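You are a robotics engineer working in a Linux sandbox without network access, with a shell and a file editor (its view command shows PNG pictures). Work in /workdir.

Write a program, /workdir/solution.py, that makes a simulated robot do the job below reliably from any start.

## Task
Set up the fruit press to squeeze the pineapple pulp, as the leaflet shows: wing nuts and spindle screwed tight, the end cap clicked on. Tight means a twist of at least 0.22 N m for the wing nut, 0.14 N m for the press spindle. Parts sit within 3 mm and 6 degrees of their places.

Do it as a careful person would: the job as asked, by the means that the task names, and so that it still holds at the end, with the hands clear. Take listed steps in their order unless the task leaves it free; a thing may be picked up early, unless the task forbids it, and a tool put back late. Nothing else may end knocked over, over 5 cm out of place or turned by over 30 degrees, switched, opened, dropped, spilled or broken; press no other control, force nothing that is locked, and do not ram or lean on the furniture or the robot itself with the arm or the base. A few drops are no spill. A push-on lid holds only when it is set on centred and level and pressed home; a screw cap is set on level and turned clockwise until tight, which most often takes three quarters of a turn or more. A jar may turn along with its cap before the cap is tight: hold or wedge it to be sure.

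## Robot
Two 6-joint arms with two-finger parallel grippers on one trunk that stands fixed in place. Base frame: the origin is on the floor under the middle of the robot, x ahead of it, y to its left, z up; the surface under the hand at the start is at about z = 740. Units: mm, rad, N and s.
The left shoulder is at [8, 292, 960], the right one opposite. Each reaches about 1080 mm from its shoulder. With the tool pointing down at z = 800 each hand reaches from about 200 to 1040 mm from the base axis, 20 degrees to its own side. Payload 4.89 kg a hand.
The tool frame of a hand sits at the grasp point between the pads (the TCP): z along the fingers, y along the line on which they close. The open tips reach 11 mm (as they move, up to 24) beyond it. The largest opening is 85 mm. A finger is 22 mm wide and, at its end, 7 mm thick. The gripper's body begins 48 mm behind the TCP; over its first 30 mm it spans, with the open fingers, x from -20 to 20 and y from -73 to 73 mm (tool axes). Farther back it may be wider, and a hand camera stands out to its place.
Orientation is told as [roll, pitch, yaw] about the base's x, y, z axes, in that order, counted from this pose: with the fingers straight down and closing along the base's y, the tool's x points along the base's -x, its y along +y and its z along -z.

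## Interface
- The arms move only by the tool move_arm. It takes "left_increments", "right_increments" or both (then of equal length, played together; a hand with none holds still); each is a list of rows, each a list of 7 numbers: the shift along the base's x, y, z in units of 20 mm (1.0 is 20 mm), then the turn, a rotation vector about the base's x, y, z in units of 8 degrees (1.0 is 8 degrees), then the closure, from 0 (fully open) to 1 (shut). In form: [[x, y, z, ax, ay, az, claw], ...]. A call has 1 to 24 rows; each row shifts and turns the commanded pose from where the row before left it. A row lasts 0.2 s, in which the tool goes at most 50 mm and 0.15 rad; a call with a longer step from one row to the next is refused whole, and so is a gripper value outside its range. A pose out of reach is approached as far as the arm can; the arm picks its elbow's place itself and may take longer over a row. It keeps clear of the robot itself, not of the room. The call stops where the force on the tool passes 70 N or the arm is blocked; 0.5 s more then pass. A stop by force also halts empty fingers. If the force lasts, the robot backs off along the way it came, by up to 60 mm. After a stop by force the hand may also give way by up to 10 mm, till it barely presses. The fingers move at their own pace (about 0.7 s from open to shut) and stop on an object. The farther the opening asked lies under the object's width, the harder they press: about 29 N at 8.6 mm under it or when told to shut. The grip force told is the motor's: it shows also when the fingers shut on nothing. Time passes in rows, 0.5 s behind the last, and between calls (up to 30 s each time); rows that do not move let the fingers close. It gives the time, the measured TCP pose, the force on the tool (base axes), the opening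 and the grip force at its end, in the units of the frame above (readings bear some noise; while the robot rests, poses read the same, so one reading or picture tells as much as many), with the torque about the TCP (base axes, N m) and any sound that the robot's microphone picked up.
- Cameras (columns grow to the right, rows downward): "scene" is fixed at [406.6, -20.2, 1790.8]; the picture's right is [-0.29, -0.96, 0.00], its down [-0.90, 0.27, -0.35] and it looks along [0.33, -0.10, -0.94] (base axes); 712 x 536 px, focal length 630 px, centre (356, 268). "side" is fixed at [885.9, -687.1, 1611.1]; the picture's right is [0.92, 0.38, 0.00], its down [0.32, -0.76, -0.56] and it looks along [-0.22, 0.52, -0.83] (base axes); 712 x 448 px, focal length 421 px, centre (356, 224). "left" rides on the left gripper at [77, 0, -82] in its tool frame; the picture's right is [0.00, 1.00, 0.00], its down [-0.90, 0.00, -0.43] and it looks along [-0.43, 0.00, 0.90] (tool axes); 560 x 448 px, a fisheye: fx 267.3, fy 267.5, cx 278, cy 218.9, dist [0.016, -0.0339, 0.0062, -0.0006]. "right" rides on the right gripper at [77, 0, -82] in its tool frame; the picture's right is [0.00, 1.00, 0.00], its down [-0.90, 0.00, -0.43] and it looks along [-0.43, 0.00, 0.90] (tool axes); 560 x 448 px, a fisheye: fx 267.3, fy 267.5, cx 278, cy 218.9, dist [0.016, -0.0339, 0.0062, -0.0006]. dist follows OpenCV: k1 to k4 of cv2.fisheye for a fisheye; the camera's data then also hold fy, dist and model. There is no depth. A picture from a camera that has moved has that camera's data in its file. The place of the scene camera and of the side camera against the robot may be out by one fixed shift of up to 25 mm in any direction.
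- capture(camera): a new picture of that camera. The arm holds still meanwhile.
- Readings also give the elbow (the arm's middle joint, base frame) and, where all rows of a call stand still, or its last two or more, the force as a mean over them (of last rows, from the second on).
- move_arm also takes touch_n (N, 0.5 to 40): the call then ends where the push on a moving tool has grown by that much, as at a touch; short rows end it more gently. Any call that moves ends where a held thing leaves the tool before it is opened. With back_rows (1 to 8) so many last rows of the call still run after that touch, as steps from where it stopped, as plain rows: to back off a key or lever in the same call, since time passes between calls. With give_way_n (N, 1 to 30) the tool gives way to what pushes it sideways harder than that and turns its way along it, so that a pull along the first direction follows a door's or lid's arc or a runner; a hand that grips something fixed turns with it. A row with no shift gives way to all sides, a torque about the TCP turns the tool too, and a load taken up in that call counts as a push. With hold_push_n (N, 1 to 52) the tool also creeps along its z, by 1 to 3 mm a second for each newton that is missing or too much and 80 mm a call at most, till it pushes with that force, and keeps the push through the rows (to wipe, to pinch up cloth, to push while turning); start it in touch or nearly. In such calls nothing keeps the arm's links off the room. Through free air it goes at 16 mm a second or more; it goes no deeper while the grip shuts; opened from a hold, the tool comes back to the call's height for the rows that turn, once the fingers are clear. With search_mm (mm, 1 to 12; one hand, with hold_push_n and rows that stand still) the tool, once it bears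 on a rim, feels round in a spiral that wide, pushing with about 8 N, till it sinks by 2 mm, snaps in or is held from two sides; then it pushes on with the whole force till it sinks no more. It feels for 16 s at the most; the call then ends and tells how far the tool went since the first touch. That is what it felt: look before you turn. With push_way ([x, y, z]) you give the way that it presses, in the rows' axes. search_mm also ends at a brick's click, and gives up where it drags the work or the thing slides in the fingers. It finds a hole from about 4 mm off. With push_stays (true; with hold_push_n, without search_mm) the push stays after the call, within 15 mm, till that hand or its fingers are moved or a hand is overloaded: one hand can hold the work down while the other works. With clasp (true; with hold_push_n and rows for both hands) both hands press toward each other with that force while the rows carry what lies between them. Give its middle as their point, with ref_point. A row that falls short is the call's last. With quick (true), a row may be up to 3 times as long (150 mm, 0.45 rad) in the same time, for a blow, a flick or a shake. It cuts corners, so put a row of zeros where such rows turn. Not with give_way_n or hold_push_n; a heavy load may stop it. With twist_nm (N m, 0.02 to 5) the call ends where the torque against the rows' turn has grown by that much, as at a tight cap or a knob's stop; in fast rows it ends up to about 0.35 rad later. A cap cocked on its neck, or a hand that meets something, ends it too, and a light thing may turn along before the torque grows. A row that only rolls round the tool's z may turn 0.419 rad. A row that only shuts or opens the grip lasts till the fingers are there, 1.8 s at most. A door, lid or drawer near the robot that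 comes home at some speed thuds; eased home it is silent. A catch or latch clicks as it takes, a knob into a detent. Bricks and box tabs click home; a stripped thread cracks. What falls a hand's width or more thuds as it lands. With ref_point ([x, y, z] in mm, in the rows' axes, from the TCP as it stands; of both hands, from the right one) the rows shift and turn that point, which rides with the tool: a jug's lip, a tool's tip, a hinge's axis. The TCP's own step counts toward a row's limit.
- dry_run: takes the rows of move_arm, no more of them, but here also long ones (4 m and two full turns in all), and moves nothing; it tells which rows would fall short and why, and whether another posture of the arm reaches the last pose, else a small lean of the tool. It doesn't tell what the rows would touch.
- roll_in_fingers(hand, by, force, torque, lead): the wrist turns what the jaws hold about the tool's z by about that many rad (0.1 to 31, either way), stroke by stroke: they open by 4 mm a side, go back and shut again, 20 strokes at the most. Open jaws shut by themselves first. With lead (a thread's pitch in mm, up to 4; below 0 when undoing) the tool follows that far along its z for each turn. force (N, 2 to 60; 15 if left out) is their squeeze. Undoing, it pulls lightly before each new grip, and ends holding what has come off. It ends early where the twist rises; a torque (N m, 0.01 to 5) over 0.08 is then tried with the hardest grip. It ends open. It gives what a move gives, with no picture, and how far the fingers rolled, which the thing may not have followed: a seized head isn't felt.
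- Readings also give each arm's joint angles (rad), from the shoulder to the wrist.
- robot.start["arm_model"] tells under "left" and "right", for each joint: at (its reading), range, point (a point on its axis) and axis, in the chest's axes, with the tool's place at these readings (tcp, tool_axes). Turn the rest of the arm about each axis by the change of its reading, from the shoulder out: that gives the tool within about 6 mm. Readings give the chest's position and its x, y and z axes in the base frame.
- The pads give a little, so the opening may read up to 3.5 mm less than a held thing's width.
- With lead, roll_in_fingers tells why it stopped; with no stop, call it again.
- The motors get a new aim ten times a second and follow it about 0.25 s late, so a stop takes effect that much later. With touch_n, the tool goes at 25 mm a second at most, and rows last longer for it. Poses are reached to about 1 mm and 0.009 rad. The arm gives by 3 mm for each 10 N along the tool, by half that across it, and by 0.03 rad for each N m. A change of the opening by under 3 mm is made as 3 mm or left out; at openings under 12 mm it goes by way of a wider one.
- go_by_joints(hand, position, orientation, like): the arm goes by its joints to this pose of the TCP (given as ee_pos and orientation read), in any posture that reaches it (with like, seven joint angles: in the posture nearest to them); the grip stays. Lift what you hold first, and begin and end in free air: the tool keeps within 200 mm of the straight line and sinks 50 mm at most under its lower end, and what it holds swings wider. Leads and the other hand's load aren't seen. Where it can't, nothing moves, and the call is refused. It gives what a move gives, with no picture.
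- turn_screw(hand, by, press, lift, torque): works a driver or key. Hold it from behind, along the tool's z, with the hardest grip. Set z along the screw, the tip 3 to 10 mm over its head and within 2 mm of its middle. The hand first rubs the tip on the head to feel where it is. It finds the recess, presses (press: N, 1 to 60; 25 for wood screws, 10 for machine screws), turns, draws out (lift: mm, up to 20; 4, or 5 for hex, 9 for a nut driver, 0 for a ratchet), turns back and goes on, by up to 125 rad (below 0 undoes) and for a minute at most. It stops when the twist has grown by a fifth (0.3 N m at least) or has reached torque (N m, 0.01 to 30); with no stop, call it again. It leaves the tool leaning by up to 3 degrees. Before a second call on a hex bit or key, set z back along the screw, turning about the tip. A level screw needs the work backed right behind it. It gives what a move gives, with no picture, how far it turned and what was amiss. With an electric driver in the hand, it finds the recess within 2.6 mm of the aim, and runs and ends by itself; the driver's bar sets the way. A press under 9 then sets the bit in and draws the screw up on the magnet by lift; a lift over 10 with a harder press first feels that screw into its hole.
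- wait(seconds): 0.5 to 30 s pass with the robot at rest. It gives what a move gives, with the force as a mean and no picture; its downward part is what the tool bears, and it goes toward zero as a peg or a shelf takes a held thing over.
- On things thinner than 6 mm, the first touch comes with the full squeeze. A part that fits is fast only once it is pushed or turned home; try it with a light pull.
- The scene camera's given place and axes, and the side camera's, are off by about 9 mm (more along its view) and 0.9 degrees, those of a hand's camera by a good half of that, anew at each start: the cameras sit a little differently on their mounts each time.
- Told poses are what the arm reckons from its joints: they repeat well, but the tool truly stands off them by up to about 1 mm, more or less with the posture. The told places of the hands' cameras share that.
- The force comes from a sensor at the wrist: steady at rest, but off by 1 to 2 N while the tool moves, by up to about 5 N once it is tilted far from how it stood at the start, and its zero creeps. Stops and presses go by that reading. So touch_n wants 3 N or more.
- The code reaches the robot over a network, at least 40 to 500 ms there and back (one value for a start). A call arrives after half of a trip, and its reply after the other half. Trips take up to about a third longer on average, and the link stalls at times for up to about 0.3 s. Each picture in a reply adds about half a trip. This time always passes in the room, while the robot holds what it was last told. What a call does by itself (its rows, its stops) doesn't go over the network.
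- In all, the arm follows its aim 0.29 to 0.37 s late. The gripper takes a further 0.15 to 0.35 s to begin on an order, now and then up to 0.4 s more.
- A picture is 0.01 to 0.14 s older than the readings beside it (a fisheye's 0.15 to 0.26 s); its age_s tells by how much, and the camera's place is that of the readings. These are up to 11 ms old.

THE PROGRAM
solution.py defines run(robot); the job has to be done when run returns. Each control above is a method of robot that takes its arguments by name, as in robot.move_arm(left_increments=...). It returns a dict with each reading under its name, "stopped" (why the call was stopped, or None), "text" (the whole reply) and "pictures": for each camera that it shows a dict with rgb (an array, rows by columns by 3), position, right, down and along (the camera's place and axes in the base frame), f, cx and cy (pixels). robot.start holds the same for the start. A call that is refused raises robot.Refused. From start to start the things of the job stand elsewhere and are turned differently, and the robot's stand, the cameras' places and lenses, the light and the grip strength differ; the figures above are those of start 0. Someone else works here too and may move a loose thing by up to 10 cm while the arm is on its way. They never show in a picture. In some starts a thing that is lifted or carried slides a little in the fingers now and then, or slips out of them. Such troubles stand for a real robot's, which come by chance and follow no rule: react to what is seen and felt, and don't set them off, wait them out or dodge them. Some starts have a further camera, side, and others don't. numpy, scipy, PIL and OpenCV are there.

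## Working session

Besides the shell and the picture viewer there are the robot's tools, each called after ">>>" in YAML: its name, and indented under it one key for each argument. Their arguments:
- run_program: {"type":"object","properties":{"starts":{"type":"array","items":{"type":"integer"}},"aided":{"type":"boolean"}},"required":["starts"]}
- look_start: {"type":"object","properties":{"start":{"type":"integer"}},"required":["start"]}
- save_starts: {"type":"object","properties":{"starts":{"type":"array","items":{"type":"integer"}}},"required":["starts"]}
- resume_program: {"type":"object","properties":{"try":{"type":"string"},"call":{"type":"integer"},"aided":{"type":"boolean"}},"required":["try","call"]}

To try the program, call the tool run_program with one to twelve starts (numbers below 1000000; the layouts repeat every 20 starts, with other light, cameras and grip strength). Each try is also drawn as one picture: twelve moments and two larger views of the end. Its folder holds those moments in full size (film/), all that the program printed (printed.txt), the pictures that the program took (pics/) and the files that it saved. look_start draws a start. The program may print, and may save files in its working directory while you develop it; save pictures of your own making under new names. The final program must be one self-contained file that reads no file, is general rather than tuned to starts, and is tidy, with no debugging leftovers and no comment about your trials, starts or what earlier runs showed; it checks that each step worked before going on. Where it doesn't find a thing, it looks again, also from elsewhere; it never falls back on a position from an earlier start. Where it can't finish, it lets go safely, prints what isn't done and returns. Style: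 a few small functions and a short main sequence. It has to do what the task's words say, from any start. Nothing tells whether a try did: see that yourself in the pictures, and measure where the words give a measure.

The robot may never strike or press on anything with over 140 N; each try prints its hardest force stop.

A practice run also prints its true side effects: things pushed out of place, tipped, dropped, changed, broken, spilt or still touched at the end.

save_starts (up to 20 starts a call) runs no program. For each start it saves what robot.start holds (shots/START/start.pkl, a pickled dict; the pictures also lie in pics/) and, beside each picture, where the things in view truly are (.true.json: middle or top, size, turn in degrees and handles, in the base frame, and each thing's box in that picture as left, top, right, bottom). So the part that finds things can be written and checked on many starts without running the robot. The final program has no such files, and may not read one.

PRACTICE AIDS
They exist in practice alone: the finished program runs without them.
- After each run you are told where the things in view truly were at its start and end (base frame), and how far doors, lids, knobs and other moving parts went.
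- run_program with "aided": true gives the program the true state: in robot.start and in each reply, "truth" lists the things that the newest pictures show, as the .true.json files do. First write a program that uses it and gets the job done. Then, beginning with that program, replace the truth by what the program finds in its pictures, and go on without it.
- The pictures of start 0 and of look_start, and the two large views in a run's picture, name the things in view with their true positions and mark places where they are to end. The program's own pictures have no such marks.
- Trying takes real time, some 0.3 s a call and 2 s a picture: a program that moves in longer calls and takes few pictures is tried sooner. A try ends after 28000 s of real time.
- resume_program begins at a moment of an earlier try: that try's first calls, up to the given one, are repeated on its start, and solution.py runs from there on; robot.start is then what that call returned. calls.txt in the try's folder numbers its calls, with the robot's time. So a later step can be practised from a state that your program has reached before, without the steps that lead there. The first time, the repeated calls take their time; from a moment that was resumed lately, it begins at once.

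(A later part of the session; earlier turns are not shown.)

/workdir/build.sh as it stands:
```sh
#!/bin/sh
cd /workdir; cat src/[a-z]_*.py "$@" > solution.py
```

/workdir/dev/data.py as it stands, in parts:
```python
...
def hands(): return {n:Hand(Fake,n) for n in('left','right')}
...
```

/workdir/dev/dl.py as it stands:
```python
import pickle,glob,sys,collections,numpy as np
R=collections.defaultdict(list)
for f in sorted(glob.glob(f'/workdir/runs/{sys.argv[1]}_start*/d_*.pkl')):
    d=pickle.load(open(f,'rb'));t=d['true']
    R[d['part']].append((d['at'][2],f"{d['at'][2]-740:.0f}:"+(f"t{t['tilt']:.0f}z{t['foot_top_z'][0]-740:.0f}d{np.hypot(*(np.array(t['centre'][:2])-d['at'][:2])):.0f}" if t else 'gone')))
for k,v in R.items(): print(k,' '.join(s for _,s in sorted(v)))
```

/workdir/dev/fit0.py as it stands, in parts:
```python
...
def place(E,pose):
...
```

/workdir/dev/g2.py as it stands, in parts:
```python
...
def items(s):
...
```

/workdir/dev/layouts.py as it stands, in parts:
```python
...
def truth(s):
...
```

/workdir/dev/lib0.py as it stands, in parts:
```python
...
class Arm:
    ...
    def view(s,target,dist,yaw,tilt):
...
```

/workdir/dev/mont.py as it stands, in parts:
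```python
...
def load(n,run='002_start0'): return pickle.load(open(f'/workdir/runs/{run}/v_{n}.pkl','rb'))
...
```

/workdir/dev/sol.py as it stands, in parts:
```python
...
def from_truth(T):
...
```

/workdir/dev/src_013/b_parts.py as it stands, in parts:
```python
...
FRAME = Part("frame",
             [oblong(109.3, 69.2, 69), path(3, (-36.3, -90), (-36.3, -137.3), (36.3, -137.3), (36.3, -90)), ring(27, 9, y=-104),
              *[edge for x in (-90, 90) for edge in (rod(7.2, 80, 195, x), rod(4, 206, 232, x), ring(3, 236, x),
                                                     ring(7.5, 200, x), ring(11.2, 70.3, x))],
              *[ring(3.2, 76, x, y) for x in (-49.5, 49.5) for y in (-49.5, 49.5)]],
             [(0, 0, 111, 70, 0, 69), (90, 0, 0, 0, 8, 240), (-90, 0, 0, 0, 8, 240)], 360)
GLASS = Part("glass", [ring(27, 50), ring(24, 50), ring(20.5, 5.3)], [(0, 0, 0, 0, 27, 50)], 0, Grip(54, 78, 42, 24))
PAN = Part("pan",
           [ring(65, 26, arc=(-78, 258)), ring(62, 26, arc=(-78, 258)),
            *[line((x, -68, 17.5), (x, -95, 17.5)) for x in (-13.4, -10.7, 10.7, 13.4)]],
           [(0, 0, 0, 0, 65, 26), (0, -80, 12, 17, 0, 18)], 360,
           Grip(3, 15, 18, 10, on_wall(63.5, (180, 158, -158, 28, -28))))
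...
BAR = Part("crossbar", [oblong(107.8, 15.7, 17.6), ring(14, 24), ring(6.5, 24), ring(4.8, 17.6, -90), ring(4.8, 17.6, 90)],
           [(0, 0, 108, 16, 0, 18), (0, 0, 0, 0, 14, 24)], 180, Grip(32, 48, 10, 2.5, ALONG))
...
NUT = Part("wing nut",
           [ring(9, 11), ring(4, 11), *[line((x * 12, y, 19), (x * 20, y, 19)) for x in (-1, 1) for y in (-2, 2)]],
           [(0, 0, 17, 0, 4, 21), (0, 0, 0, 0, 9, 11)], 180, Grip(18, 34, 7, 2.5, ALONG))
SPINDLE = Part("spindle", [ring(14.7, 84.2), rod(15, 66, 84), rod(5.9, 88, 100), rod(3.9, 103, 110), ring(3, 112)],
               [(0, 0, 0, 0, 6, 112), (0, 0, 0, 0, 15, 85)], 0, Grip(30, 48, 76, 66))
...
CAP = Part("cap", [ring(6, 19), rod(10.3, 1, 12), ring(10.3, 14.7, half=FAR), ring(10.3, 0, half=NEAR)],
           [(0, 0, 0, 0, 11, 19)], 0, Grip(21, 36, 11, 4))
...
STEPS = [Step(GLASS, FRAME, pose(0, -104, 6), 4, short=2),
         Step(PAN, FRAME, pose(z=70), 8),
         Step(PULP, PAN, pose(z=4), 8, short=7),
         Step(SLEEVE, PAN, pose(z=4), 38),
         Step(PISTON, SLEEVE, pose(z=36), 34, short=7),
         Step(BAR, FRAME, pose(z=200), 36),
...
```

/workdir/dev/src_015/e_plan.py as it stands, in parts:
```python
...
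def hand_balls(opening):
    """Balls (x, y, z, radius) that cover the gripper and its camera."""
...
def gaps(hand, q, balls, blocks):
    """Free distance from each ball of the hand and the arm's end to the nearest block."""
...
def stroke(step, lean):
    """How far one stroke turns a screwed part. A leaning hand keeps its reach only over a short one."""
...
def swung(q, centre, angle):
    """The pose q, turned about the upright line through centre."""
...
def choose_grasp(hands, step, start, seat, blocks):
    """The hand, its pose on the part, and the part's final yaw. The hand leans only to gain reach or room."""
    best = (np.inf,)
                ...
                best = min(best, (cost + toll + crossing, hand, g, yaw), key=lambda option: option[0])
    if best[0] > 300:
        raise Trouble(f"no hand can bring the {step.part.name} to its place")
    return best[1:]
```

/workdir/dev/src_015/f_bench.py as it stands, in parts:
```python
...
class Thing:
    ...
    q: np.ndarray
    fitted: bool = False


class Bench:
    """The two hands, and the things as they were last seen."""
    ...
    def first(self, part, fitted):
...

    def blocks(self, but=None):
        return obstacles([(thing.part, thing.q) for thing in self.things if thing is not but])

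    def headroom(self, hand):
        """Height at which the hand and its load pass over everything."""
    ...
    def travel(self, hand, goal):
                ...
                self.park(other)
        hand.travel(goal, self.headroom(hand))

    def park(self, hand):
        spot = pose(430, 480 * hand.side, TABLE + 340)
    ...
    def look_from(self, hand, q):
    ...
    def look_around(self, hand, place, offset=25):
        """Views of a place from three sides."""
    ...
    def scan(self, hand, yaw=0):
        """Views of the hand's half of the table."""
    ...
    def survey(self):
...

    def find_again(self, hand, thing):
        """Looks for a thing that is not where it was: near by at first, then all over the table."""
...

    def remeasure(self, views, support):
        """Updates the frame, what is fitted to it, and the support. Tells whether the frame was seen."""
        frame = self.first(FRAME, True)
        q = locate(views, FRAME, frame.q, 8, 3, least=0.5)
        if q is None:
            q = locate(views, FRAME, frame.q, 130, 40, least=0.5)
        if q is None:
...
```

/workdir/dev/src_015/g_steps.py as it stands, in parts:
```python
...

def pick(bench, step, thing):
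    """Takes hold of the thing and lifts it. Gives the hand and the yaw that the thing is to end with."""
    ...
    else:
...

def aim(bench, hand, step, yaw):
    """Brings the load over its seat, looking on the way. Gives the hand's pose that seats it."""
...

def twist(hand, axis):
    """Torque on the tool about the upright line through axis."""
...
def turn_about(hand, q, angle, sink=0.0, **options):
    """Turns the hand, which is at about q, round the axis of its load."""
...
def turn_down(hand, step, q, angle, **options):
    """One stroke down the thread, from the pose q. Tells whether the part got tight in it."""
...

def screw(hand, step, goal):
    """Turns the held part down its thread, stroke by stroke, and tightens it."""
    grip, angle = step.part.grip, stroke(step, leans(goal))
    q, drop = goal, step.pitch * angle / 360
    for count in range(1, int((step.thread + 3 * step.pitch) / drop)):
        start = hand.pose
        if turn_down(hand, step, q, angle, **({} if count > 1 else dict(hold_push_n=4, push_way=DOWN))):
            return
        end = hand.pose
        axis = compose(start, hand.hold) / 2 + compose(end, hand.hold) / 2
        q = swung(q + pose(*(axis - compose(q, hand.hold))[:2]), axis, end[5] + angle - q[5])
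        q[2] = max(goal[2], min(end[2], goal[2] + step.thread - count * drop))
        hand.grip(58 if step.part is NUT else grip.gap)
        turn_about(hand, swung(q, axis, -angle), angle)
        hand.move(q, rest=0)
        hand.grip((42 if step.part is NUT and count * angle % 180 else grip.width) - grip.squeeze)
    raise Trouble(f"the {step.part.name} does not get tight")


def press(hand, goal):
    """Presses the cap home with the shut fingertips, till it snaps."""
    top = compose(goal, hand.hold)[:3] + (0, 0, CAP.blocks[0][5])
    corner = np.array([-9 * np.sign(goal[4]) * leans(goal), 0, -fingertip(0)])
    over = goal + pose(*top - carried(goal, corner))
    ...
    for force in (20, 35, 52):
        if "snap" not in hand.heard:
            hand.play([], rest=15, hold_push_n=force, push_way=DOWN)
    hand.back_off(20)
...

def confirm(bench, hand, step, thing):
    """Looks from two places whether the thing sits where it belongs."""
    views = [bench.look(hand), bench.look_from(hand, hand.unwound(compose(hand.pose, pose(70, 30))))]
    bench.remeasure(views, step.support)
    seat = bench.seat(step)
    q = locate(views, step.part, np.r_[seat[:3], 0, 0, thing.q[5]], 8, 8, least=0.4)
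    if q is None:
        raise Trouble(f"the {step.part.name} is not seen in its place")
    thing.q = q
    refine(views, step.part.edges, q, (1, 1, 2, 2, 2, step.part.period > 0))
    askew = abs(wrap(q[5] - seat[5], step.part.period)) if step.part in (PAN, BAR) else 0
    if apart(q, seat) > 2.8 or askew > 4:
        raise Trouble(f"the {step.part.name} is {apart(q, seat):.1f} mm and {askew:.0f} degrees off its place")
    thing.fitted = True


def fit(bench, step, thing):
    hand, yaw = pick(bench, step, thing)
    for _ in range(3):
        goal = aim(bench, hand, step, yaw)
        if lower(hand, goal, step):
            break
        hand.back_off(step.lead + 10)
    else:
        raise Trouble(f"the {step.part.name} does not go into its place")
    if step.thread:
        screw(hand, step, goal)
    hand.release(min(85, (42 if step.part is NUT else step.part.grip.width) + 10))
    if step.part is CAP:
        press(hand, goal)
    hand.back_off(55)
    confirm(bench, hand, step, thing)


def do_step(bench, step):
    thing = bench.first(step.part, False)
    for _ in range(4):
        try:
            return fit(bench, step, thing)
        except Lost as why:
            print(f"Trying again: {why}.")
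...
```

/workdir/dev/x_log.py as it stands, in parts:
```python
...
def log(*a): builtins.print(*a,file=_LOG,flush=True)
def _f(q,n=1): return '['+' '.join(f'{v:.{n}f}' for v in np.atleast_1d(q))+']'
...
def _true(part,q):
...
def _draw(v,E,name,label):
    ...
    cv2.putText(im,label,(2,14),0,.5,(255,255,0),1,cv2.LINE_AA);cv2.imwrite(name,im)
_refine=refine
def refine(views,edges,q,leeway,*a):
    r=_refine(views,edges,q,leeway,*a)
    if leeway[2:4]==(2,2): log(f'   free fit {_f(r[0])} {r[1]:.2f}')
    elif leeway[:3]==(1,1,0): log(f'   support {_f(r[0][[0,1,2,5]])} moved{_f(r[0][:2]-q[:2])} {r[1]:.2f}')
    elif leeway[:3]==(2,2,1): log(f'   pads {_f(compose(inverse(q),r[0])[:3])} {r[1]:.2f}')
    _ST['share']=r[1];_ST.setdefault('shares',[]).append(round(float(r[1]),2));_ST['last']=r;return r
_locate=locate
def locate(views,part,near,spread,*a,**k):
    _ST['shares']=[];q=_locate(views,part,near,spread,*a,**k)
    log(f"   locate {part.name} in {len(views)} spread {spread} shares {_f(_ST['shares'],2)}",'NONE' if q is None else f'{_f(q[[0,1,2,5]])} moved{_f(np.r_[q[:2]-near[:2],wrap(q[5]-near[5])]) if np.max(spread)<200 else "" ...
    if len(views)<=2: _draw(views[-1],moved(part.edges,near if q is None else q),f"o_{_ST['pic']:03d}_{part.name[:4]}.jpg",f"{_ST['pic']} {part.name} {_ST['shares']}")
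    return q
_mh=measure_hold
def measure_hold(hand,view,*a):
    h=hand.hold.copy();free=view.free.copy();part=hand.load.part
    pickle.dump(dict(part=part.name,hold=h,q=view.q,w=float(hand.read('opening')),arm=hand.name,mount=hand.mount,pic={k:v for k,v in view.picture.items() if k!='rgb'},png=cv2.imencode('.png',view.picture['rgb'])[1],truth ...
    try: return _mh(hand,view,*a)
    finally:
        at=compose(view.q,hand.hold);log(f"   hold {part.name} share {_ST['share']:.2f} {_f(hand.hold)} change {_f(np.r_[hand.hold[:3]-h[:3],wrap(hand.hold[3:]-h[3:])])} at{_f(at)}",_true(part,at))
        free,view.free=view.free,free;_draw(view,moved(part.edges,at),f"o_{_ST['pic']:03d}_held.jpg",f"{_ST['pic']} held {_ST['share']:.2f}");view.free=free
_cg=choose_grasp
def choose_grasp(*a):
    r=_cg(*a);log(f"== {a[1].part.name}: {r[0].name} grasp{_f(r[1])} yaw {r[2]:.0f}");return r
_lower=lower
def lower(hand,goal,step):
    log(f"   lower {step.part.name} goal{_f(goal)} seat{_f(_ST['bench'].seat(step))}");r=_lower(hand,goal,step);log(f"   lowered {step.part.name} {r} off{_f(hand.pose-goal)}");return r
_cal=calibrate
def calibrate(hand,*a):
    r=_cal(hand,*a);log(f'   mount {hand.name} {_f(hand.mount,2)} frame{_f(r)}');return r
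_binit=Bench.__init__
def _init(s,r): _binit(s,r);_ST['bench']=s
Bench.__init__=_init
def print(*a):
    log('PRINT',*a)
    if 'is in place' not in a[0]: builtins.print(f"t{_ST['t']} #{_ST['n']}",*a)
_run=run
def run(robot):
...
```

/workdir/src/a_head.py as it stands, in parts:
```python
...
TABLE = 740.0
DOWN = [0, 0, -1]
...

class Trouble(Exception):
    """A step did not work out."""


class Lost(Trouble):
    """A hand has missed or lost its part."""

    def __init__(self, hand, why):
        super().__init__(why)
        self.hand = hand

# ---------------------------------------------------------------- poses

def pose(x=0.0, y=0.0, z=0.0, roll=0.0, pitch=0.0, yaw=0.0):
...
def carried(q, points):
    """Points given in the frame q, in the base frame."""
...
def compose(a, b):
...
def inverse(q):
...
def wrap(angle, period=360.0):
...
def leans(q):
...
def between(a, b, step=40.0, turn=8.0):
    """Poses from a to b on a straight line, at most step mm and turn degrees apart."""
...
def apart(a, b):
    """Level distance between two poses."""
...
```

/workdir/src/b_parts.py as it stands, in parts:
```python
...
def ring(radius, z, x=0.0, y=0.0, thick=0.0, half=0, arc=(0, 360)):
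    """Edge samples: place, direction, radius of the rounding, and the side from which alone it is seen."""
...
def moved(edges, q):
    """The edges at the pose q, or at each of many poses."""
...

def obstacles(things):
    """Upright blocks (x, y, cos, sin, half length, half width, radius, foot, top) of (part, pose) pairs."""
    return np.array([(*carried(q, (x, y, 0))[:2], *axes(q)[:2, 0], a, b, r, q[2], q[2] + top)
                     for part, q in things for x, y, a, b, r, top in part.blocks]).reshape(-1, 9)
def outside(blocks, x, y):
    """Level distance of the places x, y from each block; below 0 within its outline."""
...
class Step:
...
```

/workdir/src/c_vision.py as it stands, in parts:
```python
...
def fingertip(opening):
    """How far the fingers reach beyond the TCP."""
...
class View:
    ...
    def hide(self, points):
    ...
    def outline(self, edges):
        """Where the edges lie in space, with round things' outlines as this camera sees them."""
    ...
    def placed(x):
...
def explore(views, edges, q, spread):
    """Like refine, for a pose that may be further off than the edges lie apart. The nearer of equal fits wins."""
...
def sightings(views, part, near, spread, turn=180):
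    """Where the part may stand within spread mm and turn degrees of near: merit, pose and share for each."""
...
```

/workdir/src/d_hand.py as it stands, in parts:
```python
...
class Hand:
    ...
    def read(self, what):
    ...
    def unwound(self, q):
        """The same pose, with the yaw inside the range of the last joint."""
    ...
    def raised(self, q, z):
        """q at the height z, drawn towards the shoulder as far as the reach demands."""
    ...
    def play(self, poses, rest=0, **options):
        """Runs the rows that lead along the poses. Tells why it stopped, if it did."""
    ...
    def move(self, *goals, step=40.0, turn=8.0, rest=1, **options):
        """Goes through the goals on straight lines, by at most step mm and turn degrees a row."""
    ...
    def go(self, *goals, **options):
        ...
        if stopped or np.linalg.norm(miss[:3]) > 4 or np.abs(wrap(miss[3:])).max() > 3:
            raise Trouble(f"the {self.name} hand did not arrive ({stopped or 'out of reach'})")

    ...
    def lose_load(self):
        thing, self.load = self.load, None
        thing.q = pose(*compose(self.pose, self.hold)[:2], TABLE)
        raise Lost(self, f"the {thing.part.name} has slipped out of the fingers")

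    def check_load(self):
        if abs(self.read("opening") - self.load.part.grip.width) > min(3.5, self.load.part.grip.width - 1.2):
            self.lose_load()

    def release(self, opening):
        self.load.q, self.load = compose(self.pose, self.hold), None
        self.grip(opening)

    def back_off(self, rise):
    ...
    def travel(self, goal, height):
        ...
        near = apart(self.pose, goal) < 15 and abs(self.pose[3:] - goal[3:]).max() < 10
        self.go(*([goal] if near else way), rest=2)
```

```bash
cd /workdir && python3 - <<'E'
def sub(f,a,b):
    s=open(f).read();assert s.count(a)==1,(f,a,s.count(a));open(f,'w').write(s.replace(a,b))
def span(f,a,b,new):
    s=open(f).read();i=s.index(a);j=s.index(b,i) if b else len(s);open(f,'w').write(s[:i]+new+s[j:])
A,B,C,D,E_,F,G=[f'src/{x}.py' for x in 'a_head b_parts c_vision d_hand e_plan f_bench g_steps'.split()]
span(A,'class Trouble','# ------','''class Trouble(Exception):
    """The job cannot go on."""


class Setback(Trouble):
    """A try at a step has failed, and can be made again."""


''')
sub(D,'raise Trouble(f"the {self.name} hand did not arrive','raise Setback(f"the {self.name} hand did not arrive')
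sub(D,'''        thing.q = pose(*compose(self.pose, self.hold)[:2], TABLE)
        raise Lost(self, f"the {thing.part.name} has slipped out of the fingers")''','''        thing.q, thing.lost = pose(*compose(self.pose, self.hold)[:2], TABLE), True
        raise Setback(f"the {thing.part.name} has slipped out of the fingers")''')
sub(E_,'''    """The hand, its pose on the part, and the part's final yaw. The hand leans only to gain reach or room."""''','''    """The hand, its pose on the part and the part's final yaw, or None. It leans only to gain reach or room."""''')
sub(E_,'''    if best[0] > 300:
        raise Trouble(f"no hand can bring the {step.part.name} to its place")
    return best[1:]''','''    return best[1:] if best[0] < 300 else None''')
sub(F,'''    fitted: bool = False
''','''    fitted: bool = False
    lost: bool = False          # it is somewhere near q
''')
sub(F,'''    def blocks(self, but=None):
        return obstacles([(thing.part, thing.q) for thing in self.things if thing is not but])
''','''    def blocks(self, but=None, margin=0):
        """What stands in the way, with a margin round the things that are loose."""
        return np.vstack([obstacles([])] + [obstacles([(thing.part, thing.q)], margin * (not thing.fitted))
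                                            for thing in self.things if thing is not but])
''')
sub(B,"def obstacles(things):","def obstacles(things, margin=0):")
sub(B,"a, b, r, q[2], q[2] + top)","a, b, r + margin, q[2], q[2] + top)")
sub(F,'''        hand.travel(goal, self.headroom(hand))

    def park''','''        if hand.load:
            hand.carry(goal, self.blocks(hand.load, margin=100), self.headroom(hand))
        else:
            hand.travel(goal, self.headroom(hand))

    def park''')
sub(D,'''        self.go(*([goal] if near else way), rest=2)
''','''        self.go(*([goal] if near else way), rest=2)

    def clears(self, q, blocks):
        """Whether the hand at q and its load pass over the blocks."""
        part, foot = self.load.part, compose(q, self.hold)
        under = blocks[outside(blocks, *foot[:2]) < part.size + 25]
        return foot[2] > under[:, 8].max(initial=TABLE) + 20 and gaps(self, q, hand_balls(part.grip.width), blocks).min() > 12

    def carry(self, goal, blocks, height):
        """To the goal, lifting the load no sooner and no higher than the blocks on its way demand."""
        way, z, route = between(self.pose, goal), self.pose[2], []
        for a, b in zip(way, way[1:]):
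            while z < height and not (self.clears(self.raised(a, z), blocks) and self.clears(self.raised(b, z), blocks)):
                z += 10
            route.append(self.raised(a, z))
        self.go(*route, *self.way_up(goal, z)[::-1], rest=2)
''')
span(F,'    def find_again','    def remeasure','''    def floors(self, thing):
        """Heights at which the thing may have come to rest, each with what it would rest on."""
        return [(TABLE, None)] + [(other.q[2] + z, other) for other in self.things for z in other.part.floors
                                  if other is not thing and apart(other.q, thing.q) < other.part.size + 150]

    def guesses(self, thing):
        """Yields where the thing may be: where it was, then what is seen near by, then all over the table."""
        if not thing.lost:
            yield thing.q
        others = [other.q for other in self.things if other is not thing and other.part.grip
                  and (other.part is thing.part or not other.fitted)]
        for wide in (False, True):
            if wide:
                views = [view for hand in self.hands for view in self.scan(hand, -70)]
                seen = sightings(views, thing.part, pose(690, -50, TABLE), (350, 620))
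            else:
                views = self.look_around(self.hands[int(thing.q[1] < 0)], thing.q)
                seen = [sighting for z in {thing.q[2], *self.floors(thing)}
                        for sighting in sightings(views, thing.part, pose(*thing.q[:2], z), 140)]
            seen = [s for s in seen if s[2] > 0.4 and all(apart(s[1], other) > 20 for other in others)]
            yield from (q for _, q, _ in sorted(seen, key=lambda s: -s[0])[:3])

''')
span(F,'    def floors','    def guesses','''    def floors(self, thing):
        """Heights at which the thing may have come to rest."""
        return {TABLE, thing.q[2]} | {other.q[2] + z for other in self.things for z in other.part.floors
                                      if other is not thing and apart(other.q, thing.q) < other.part.size + 150}

''')
sub(F,"for z in {thing.q[2], *self.floors(thing)}","for z in self.floors(thing)")
sub(F,"8, 3, least=0.5)","8, 3)");sub(F,"130, 40, least=0.5)","130, 40)")
span(G,'def pick(','def aim(','''def approach(bench, step, thing):
    """Finds the thing and brings a hand over it. Gives the hand, its pose on the thing, and the thing's final yaw."""
    for guess in bench.guesses(thing):
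        plan = choose_grasp(bench.hands, step, guess, bench.seat(step), bench.blocks(thing))
        if plan:
            hand, on_part, _ = plan
            hand.asked = step.part.grip.gap
            goal = hand.unwound(compose(guess, on_part))
            bench.travel(hand, hand.raised(goal, goal[2] + 58))
            q = locate([bench.look(hand)], step.part, guess, 8, 6, least=0.48)
            if q is not None:
                thing.q, thing.lost = q, False
                return plan
    raise Trouble(f"the {step.part.name} is not to be seen within reach")


def pick(bench, hand, thing, on_part):
    """Takes hold of the thing and lifts it."""
    grip, goal = thing.part.grip, hand.unwound(compose(thing.q, on_part))
    hand.go(goal + pose(z=34))
    hand.move(goal, step=5, touch_n=6)
    if hand.pose[2] > goal[2] + 2:
        raise Setback(f"the fingers met something on the way to the {thing.part.name}")
    if abs(hand.grip(max(0, grip.width - grip.squeeze)) - grip.width) > min(4, grip.width - 1.2):
        raise Setback(f"the fingers missed the {thing.part.name}")
    hand.take(thing, np.r_[compose(inverse(hand.pose), thing.q)[0], inverse(on_part)[1:]])
    if measure_hold(hand, bench.look(hand)) < 0.42 and thing.part in (PAN, BAR):
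        hand.load = None
        raise Setback(f"the {thing.part.name} has been moved")
    hand.move(goal + pose(z=12), goal + pose(z=45), step=12, rest=0)


def measure_hold(hand, view):
    """Sees whether the load has shifted in the fingers, and masks it out of the view. Tells how clear it is."""
    part = hand.load.part
    on_pads = compose(pose(z=fingertip(part.grip.width) - 8), hand.hold)
    edges, pads = moved(part.edges, on_pads), compose(view.q, pose(z=8 - fingertip(part.grip.width)))
    _, unmoved = refine([view], edges, pads, np.array(part.grip.play) / 18, (2, 1.5))
    q, share = explore([view], edges, pads, part.grip.play)
    if share > 0.55 and (part is PAN or share > unmoved + 0.15 and np.linalg.norm((q - pads)[:3]) > 1.5):
        hand.hold = compose(inverse(view.q), compose(q, on_pads))
    at = compose(view.q, hand.hold)
    x, y, a, b, r, top = part.blocks[0]
    rim = ring(1, 0)[:, :3]
    foot = np.sign(rim) * (a, b, 0) + rim * r + (x, y, 0)
    view.hide(carried(at, np.vstack([foot, foot + (0, 0, top)])))
    view.hide(view.outline(moved(part.edges, at)))
    return share


''')
span(G,'def aim(','def twist(','''def seating(bench, hand, step, yaw):
    """The hand's pose that seats its load, turned as near to yaw as the seat allows."""
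    seat, period = bench.seat(step), step.part.period
    turn = yaw if period == 0 or step.thread else seat[5] + period * round((yaw - seat[5]) / period)
    return hand.unwound(compose(np.r_[seat[:5], turn], inverse(hand.hold)))


def sight(bench, hand, step, yaw):
    """Measures the frame with the camera of the loaded hand, from about where that hand is to work."""
    views = []
    for x, y in ((30, 45), (30, -45), (80, 0), (-20, 0)):
        views.append(bench.look_from(hand, hand.unwound(compose(seating(bench, hand, step, yaw), pose(x, y)))))
        hand.check_load()
        measure_hold(hand, views[-1])
        if len(views) > 1 and bench.remeasure(views, step.support):
            return
    raise Setback("the frame is not clear to see")


def aim(bench, hand, step, yaw):
    """Brings the load over its seat, till it is seen to hang there. Gives the hand's pose that seats it."""
    goal = seating(bench, hand, step, yaw)
    for _ in range(3):
        bench.travel(hand, hand.raised(goal, goal[2] + step.lead + 20))
        hand.check_load()
        measure_hold(hand, bench.look(hand))
        before, goal = goal, seating(bench, hand, step, yaw)
        if np.linalg.norm(goal - before) < 2.5:
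            break
    return goal


def lower(hand, goal, step, search=4):
    """Lets the load down till it sits, or till it meets its thread. Tells whether it got there."""
    hand.go(goal + pose(z=step.lead + 12), step=6)
    hand.move(goal - pose(z=9), step=3, touch_n=4)
    if hand.pose[2] > goal[2] + step.thread + step.short:
        hand.play([], rest=3, hold_push_n=8, search_mm=search, push_way=DOWN)
    return hand.pose[2] < goal[2] + step.thread + max(step.short, min(7, step.lead - step.thread - 8))


''')
span(G,'def screw(','def press(','''def screw(hand, step, goal):
    """Turns the held part down its thread, stroke by stroke. Tells whether it got tight at the end of it."""
    grip, angle = step.part.grip, stroke(step, leans(goal))
    q, drop = goal, step.pitch * angle / 360
    for count in range(1, int((step.thread + 4 * step.pitch) / drop)):
        start = hand.pose
        tight = turn_down(hand, step, q, angle, **({} if count > 1 else dict(hold_push_n=4, push_way=DOWN)))
        if tight and count * drop > step.thread / 2:
            return True
        end = hand.pose
        axis = compose(start, hand.hold) / 2 + compose(end, hand.hold) / 2
        q = swung(q + pose(*(axis - compose(q, hand.hold))[:2]), axis, end[5] + angle - q[5])
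        q[2] = max(goal[2], min(end[2], goal[2] + step.thread - count * drop))
        hand.grip(58 if step.part is NUT else grip.gap)
        turn_about(hand, swung(q, axis, -angle), angle)
        hand.move(q, rest=0)
        width = 42 if step.part is NUT and count * angle % 180 else grip.width
        if hand.grip(width - grip.squeeze) < width - 9:
            hand.lose_load()
    return False


''')
sub(G,'''    if "snap" not in hand.heard:
        raise Trouble("the cap did not click")''','''    if "snap" not in hand.heard:
        raise Setback("the cap did not click")''')
span(G,'def confirm(',None,'''def confirm(bench, hand, step, thing):
    """Looks from two or three places whether the thing sits where it belongs."""
    views = [bench.look(hand)]
    for x, y in ((70, 30), (0, -60)):
        views.append(bench.look_from(hand, hand.unwound(compose(views[0].q, pose(x, y)))))
        bench.remeasure(views, step.support)
        seat = bench.seat(step)
        q = locate(views, step.part, np.r_[seat[:5], thing.q[5]], 10, 8, least=0.4)
        if q is not None:
            thing.q = q
            if apart(q, seat) < 2.6 and (step.part.period == 0 or abs(wrap(q[5] - seat[5], step.part.period)) < 4):
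                return
    raise Setback(f"the {step.part.name} is not seen in its place")


def fit(bench, step, thing):
    """One try at a step."""
    hand, on_part, yaw = approach(bench, step, thing)
    pick(bench, hand, thing, on_part)
    for search in (4, 7, 10):
        if step.part is not GLASS:      # it would not survive a fall from up there
            sight(bench, hand, step, yaw)
        goal = aim(bench, hand, step, yaw)
        if lower(hand, goal, step, search):
            break
        hand.back_off(step.lead + 10)
    else:
        raise Setback(f"the {step.part.name} does not go into its place")
    tight = step.thread and screw(hand, step, goal)
    hand.release()
    if step.part is CAP:
        press(hand, goal)
    hand.back_off(55)
    if not step.thread:
        confirm(bench, hand, step, thing)
    elif not tight:
        raise Trouble(f"the {step.part.name} does not get tight")
    thing.fitted = True


def put_down(bench, hand, place):
    """Sets the load down on the table, or in its block."""
    step = Step(hand.load.part, None, place, 40 if hand.load.part is SPINDLE else 8, short=10)
    goal = hand.unwound(compose(place, inverse(hand.hold)))
    bench.travel(hand, hand.raised(goal, goal[2] + step.lead + 20))
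    lower(hand, goal, step, search=10)
    hand.release()


def let_go(bench):
    """Puts back what a hand still holds, and draws the hands up."""
    for hand in bench.hands:
        if hand.load:
            with suppress(Trouble):
                put_down(bench, hand, hand.load.q)
        if not hand.load:
            hand.grip(min(85, hand.read("opening") + 14))
        if hand.pose[2] < bench.headroom(hand):
            hand.back_off(50)


def do_step(bench, step):
    thing = bench.first(step.part, False)
    for _ in range(5):
        try:
            return fit(bench, step, thing)
        except Setback as why:
            print(f"Setback: {why}.")
            let_go(bench)
    raise Trouble(f"the {step.part.name} could not be fitted")


def run(robot):
    bench, todo = Bench(robot), list(STEPS)
    try:
        bench.survey()
        while todo:
            do_step(bench, todo[0])
            print(f"The {todo.pop(0).part.name} is in place.")
    except (Trouble, robot.Refused) as why:
        print(f"Stopped: {why}. Not done: {', '.join(step.part.name for step in todo)}.")
        let_go(bench)
    for hand in bench.hands:
        with suppress(Trouble):
            bench.park(hand)
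''')
sub(D,'''    def release(self, opening):
        self.load.q, self.load = compose(self.pose, self.hold), None
        self.grip(opening)
''','''    def release(self):
        thing, self.load = self.load, None
        thing.q = pose(*compose(self.pose, self.hold)[:3], yaw=compose(self.pose, self.hold)[5])
        self.grip(min(85, 10 + (42 if thing.part is NUT else thing.part.grip.width)))
''')
E
grep -n "Lost" src/*.py dev/x_log.py
```

```text
(no output)
```

```bash
cd /workdir && for f in runs/014_*/log.txt; do grep "mount" $f | sed 's/.*frame//' | tr '\n' ' '; echo; done | cut -c1-90; grep -h -A0 "left the tool" runs/014_*/log.txt | sed 's/.*-> //' | cut -c1-200
```

```text
[518.3 -29.3 740.0 0.0 0.0 186.3] [517.9 -29.6 740.0 0.0 0.0 186.2] #269 t575.7 R 9r d[0.5
[632.9 36.2 740.0 0.0 0.0 88.0] [632.7 36.4 740.0 0.0 0.0 88.1] #297 t605.4 R 9r d[0.3 -0.
[754.1 -100.4 740.0 0.0 0.0 275.2] [753.8 -100.4 740.0 0.0 0.0 275.3] #269 t576.2 R 9r d[0
[652.3 1.7 740.0 0.0 0.0 80.5] [652.6 1.8 740.0 0.0 0.0 80.7] #301 t553.8 R 9r d[-0.1 0.2 
[802.8 68.8 740.0 0.0 0.0 288.5] [802.4 68.9 740.0 0.0 0.0 288.5] 
[829.5 43.5 740.0 0.0 0.0 274.6] [829.1 43.5 740.0 0.0 0.0 274.7] #269 t512.4 L 9r d[0.1 0
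[703.5 -167.6 740.0 0.0 0.0 264.7] [703.3 -166.9 740.0 0.0 0.0 264.7] #270 t534.3 R 9r d[0
[545.6 -64.0 740.0 0.0 0.0 182.6] [545.8 -64.1 740.0 0.0 0.0 182.7] 
[765.4 -113.3 740.0 0.0 0.0 278.2] [765.1 -112.3 740.0 0.0 0.0 278.3] #290 t569.9 R 9r d[-
[619.4 -52.7 740.0 0.0 0.0 272.8] [619.3 -52.2 740.0 0.0 0.0 272.8] #270 t540.1 R 9r d[0.1
[691.1 67.0 740.0 0.0 0.0 92.5] [689.9 67.7 740.0 0.0 0.0 92.8] 
[843.3 -97.7 740.0 0.0 0.0 252.9] [842.8 -98.6 740.0 0.0 0.0 252.9] 
[896.0 305.8 814.5][0.3 0.3 -25.1] F[0.0 0.2 -0.1] M[-0.06 -0.02 -0.02] w0.0 g25.3 stopped in row 4 (left hand): the held thing left the tool; the commanded pose is now the measured one
--
[530.1 -258.9 1040.3][-0.1 0.0 19.8] F[0.8 -0.3 0.1] M[0.04 0.11 -0.02] w5.5 g0.0 heard: thud stopped in row 11 (right hand): the held thing left the tool; the commanded pose is now the measured one
--
[775.6 148.7 942.3][0.3 -0.2 114.2] F[1.2 0.3 0.1] M[-0.05 0.16 -0.01] w0.0 g22.4 stopped in row 5 (left hand): the held thing left the tool; the commanded pose is now the measured one
```

```bash
cd /workdir && python3 - <<'E'
def sub(f,a,b):
    s=open(f).read();assert s.count(a)==1,(f,a,s.count(a));open(f,'w').write(s.replace(a,b))
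def span(f,a,b,new):
    s=open(f).read();i=s.index(a);j=s.index(b,i) if b else len(s);open(f,'w').write(s[:i]+new+s[j:])
A,B,C,D,E_,F,G=[f'src/{x}.py' for x in 'a_head b_parts c_vision d_hand e_plan f_bench g_steps'.split()]
sub(D,'''        if abs(self.read("opening") - self.load.part.grip.width) > min(3.5, self.load.part.grip.width - 1.2):
''','''        if self.read("opening") < self.asked + 1.2:
''')
sub(G,'''        if hand.grip(width - grip.squeeze) < width - 9:
            hand.lose_load()
''','''        hand.grip(width - grip.squeeze)
        hand.check_load()
''')
span(G,'''    if abs(hand.grip(max(0, grip.width''','''    hand.move(goal + pose(z=12)''','''    width = hand.grip(max(0, grip.width - grip.squeeze))
    hand.take(thing, np.r_[compose(inverse(hand.pose), thing.q)[0], inverse(on_part)[1:]])
    share = measure_hold(hand, bench.look(hand))
    if abs(width - grip.width) > min(4, grip.width - 1.2) or thing.part in (PAN, BAR) and share < 0.42:
        hand.load = None
        hand.grip(grip.gap)
        raise Setback(f"the fingers missed the {thing.part.name}")
''')
span(G,'def confirm(','def put_down(','''def placed(step, q, seat):
    """Whether a part at q sits in its seat."""
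    return np.linalg.norm((q - seat)[:3]) < 2.6 and (step.part.period == 0 or abs(wrap(q[5] - seat[5], step.part.period)) < 4)


def confirm(bench, hand, step, thing):
    """Looks from two or three places whether the thing sits where it belongs."""
    views = [bench.look(hand)]
    for x, y in ((70, 30), (0, -60)):
        views.append(bench.look_from(hand, hand.unwound(compose(views[0].q, pose(x, y)))))
        bench.remeasure(views, step.support)
        q = locate(views, step.part, np.r_[bench.seat(step)[:5], thing.q[5]], 10, 8, least=0.4)
        if q is not None:
            thing.q = q
            if placed(step, q, bench.seat(step)):
                return
    raise Setback(f"the {step.part.name} is not seen in its place")


def insert(bench, hand, step, yaw):
    """Brings the load into its seat, or onto its thread. Gives the hand's pose that seats it."""
    for search in (4, 7, 10):
        if step.part is not GLASS:      # which is kept low, as it would not survive a fall
            sight(bench, hand, step, yaw)
        goal = aim(bench, hand, step, yaw)
        if lower(hand, goal, step, search):
            return goal
        hand.back_off(step.lead + 10)
    raise Setback(f"the {step.part.name} does not go into its place")


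def fit(bench, step, thing):
    """One try at a step."""
    hand, on_part, yaw = approach(bench, step, thing)
    if step.part is not CAP and not step.thread and placed(step, thing.q, bench.seat(step)):
        return
    pick(bench, hand, thing, on_part)
    goal = insert(bench, hand, step, yaw)
    tight = step.thread and screw(hand, step, goal)
    hand.release()
    if step.part is CAP:
        press(hand, goal)
    hand.back_off(55)
    if tight:
        thing.q[:3] = bench.seat(step)[:3]
    elif step.thread:
        raise Trouble(f"the {step.part.name} does not get tight")
    else:
        confirm(bench, hand, step, thing)


''')
span(G,'def let_go(','def run(','''def let_go(bench):
    """Puts back what a hand still holds, or else sets it down on the spot, and draws the hands up."""
    for hand in bench.hands:
        with suppress(Setback):
            if hand.load:
                put_down(bench, hand, hand.load.q)
        with suppress(Setback):
            if hand.load:
                hand.move(np.r_[hand.pose[:2], TABLE, hand.pose[3:]], step=5, touch_n=5)
                hand.release()
        if hand.pose[2] < bench.headroom(hand):
            hand.back_off(50)


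def do_step(bench, step):
    thing = bench.first(step.part, False)
    for _ in range(5):
        try:
            fit(bench, step, thing)
            thing.fitted = True
            return
        except Setback as why:
            print(f"Setback: {why}.")
            let_go(bench)
    raise Trouble(f"the {step.part.name} could not be fitted")


''')
L='dev/x_log.py'
span(L,'_refine=refine','def calibrate(hand,*a)','''_refine=refine
def refine(views,edges,q,leeway,*a):
    r=_refine(views,edges,q,leeway,*a)
    if tuple(leeway[:3])==(1,1,0): log(f'   support {_f(r[0][[0,1,2,5]])} moved{_f(r[0][:2]-q[:2])} {r[1]:.2f}')
    _ST.setdefault('shares',[]).append(round(float(r[1]),2));_ST['last']=r;return r
_locate=locate
def locate(views,part,near,spread,*a,**k):
    _ST['shares']=[];q=_locate(views,part,near,spread,*a,**k)
    log(f"   locate {part.name} in {len(views)} spread {spread} shares {_f(_ST['shares'],2)}",'NONE' if q is None else f'{_f(q[[0,1,2,5]])} moved{_f(np.r_[q[:2]-near[:2],wrap(q[5]-near[5])]) if np.max(spread)<200 else ""}',_true(part,near if q is None else q) if len(views)<4 else '')
    if len(views)<=2: _draw(views[-1],moved(part.edges,near if q is None else q),f"o_{_ST['pic']:03d}_{part.name[:4]}.jpg",f"{_ST['pic']} {part.name} {_ST['shares']}")
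    return q
_sightings=sightings
def sightings(views,part,near,spread,*a):
    r=_sightings(views,part,near,spread,*a)
    if np.max(spread)>100 and np.max(spread)<200: log('   sightings',part.name,*[f'{m:.2f}/{s:.2f}{_f(q,0)}' for m,q,s in r if s>.35],_true(part,near))
    return r
_look=Bench.look
def _blook(s,hand):
    v=_look(s,hand)
    pickle.dump(dict(part=hand.load and hand.load.part.name,hold=hand.hold,q=v.q,w=float(hand.read('opening')),arm=hand.name,mount=hand.mount,pic={k:x for k,x in v.picture.items() if k!='rgb'},png=cv2.imencode('.png',v.picture['rgb'])[1],truth=_ST['truth'],things=[(t.part.name,t.q,t.fitted) for t in s.things]),open(f"{'h' if hand.load else 'e'}_{_ST['pic']:03d}.pkl",'wb'))
    return v
Bench.look=_blook
_mh=measure_hold
def measure_hold(hand,view,*a):
    h=hand.hold.copy();free=view.free.copy();part=hand.load.part;_ST['shares']=[];share=_mh(hand,view,*a)
    at=compose(view.q,hand.hold);d=np.r_[hand.hold[:3]-h[:3],wrap(hand.hold[3:]-h[3:])]
    log(f"   hold {part.name} share {share:.2f} stay {_ST['shares'][0]:.2f} {_f(hand.hold)}",f"change {_f(d)}" if abs(d).max()>0 else '',f"at{_f(at)}",_true(part,at))
    free,view.free=view.free,free;_draw(view,moved(part.edges,at),f"o_{_ST['pic']:03d}_held.jpg",f"{_ST['pic']} held {share:.2f}");view.free=free
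    return share
_cg=choose_grasp
def choose_grasp(*a):
    r=_cg(*a);log(f"== {a[1].part.name} at {_f(a[2],0)}:",r and f"{r[0].name} grasp{_f(r[1])} yaw {r[2]:.0f}");return r
_lower=lower
def lower(hand,goal,step,*a,**k):
    log(f"   lower {step.part.name} goal{_f(goal)}");r=_lower(hand,goal,step,*a,**k);log(f"   lowered {step.part.name} {r} off{_f(hand.pose-goal)}");return r
_cal=calibrate
''')
E
./build.sh dev/x_log.py; python3 -c "import solution"; cat dev/t1.py
```

```text
from data import *
from layouts import truth
import time
H=list(hands().values())
for s in(0,5,9,14,16,18,19):
    T=[Thing(p,q,p is FRAME) for p,q in from_truth(truth(s))];b=Bench(Fake);b.things=T;t0=time.time();o=''
    for st in STEPS:
        t=b.first(st.part,False);h,g,y=choose_grasp(b.hands,st,t.q,b.seat(st),b.blocks(t));t.q=np.r_[b.seat(st)[:5],y];t.fitted=True;o+=f' {st.part.name[:3]}:{h.name[0]}{g[4]:.0f}'
    print(s,o,time.time()-t0)
```

```bash
cd /workdir/dev && cat > t2.py <<'E'
from data import *
from layouts import truth
import time
class SH(Hand):
    pose=None
    def go(s,*g,**k): s.route=[s.pose]+list(g);s.pose=g[-1]
for s in(0,1,5,9,14,16,18,19):
    T=[Thing(p,q,p is FRAME) for p,q in from_truth(truth(s))];b=Bench(Fake);b.things=T;b.hands=[SH(Fake,'left'),SH(Fake,'right')];t0=time.time();o=''
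    for st in STEPS:
        t=b.first(st.part,False);h,g,y=choose_grasp(b.hands,st,t.q,b.seat(st),b.blocks(t))
        h.pose=h.unwound(compose(t.q,g))+pose(z=45);h.take(t,inverse(g));goal=seating(b,h,st,y)
        to=h.raised(goal,goal[2]+24) if st.part is GLASS else h.raised(h.unwound(compose(goal,pose(30,45))),b.headroom(h))
        h.carry(to,b.blocks(t,100),b.headroom(h));R=[compose(q,h.hold)[2]-740 for q in h.route];n=len(R)
        o+=f' {st.part.name[:3]}:{R[1]:.0f}/{R[n//2]:.0f}/{max(R):.0f}';h.load=None
        t.q=np.r_[b.seat(st)[:5],y];t.fitted=True
    print(s,o,f'{time.time()-t0:.0f}s')
E
python3 t2.py
```

```text
0  gla:45/95/95 pan:95/265/265 pul:70/260/271 sle:45/95/255 pis:45/255/255 cro:145/265/274 was:61/121/277 was:61/151/277 win:53/83/273 win:53/113/273 spi:50/260/260 whe:45/265/285 cap:53/113/283 2s
1  gla:65/95/95 pan:95/265/265 pul:70/260/271 sle:75/255/255 pis:45/255/255 cro:55/265/274 was:111/171/277 was:111/141/277 win:53/143/273 win:53/143/273 spi:100/260/260 whe:55/265/285 cap:53/133/283 2s
5  gla:75/95/95 pan:95/265/265 pul:100/100/271 sle:45/255/255 pis:45/255/255 cro:145/265/274 was:61/171/277 was:61/131/277 win:53/93/273 win:53/53/273 spi:50/260/260 whe:45/265/285 cap:53/103/283 2s
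9  gla:65/95/95 pan:95/265/265 pul:70/70/271 sle:75/255/255 pis:45/95/255 cro:145/265/274 was:61/171/275 was:61/141/277 win:53/123/270 win:53/53/273 spi:90/260/260 whe:45/265/285 cap:53/53/283 3s
14  gla:95/95/95 pan:95/265/265 pul:50/260/271 sle:75/255/255 pis:45/145/255 cro:145/265/271 was:61/171/277 was:61/91/276 win:53/113/273 win:53/53/271 spi:50/260/260 whe:45/265/285 cap:53/53/283 4s
16  gla:65/95/95 pan:265/265/265 pul:70/90/271 sle:45/255/255 pis:45/255/255 cro:145/265/271 was:61/131/277 was:61/91/276 win:53/83/273 win:53/53/271 spi:50/260/260 whe:45/265/285 cap:53/53/283 4s
18  gla:95/95/95 pan:95/95/265 pul:70/90/271 sle:45/145/250 pis:45/255/255 cro:145/265/274 was:131/251/277 was:61/261/277 win:53/183/273 win:53/113/273 spi:50/260/260 whe:45/285/285 cap:53/243/283 2s
19  gla:45/95/95 pan:95/265/265 pul:50/50/271 sle:75/255/255 pis:45/255/255 cro:55/145/272 was:61/141/277 was:61/141/277 win:53/113/273 win:53/143/273 spi:260/260/260 whe:55/285/285 cap:53/93/283 2s
```

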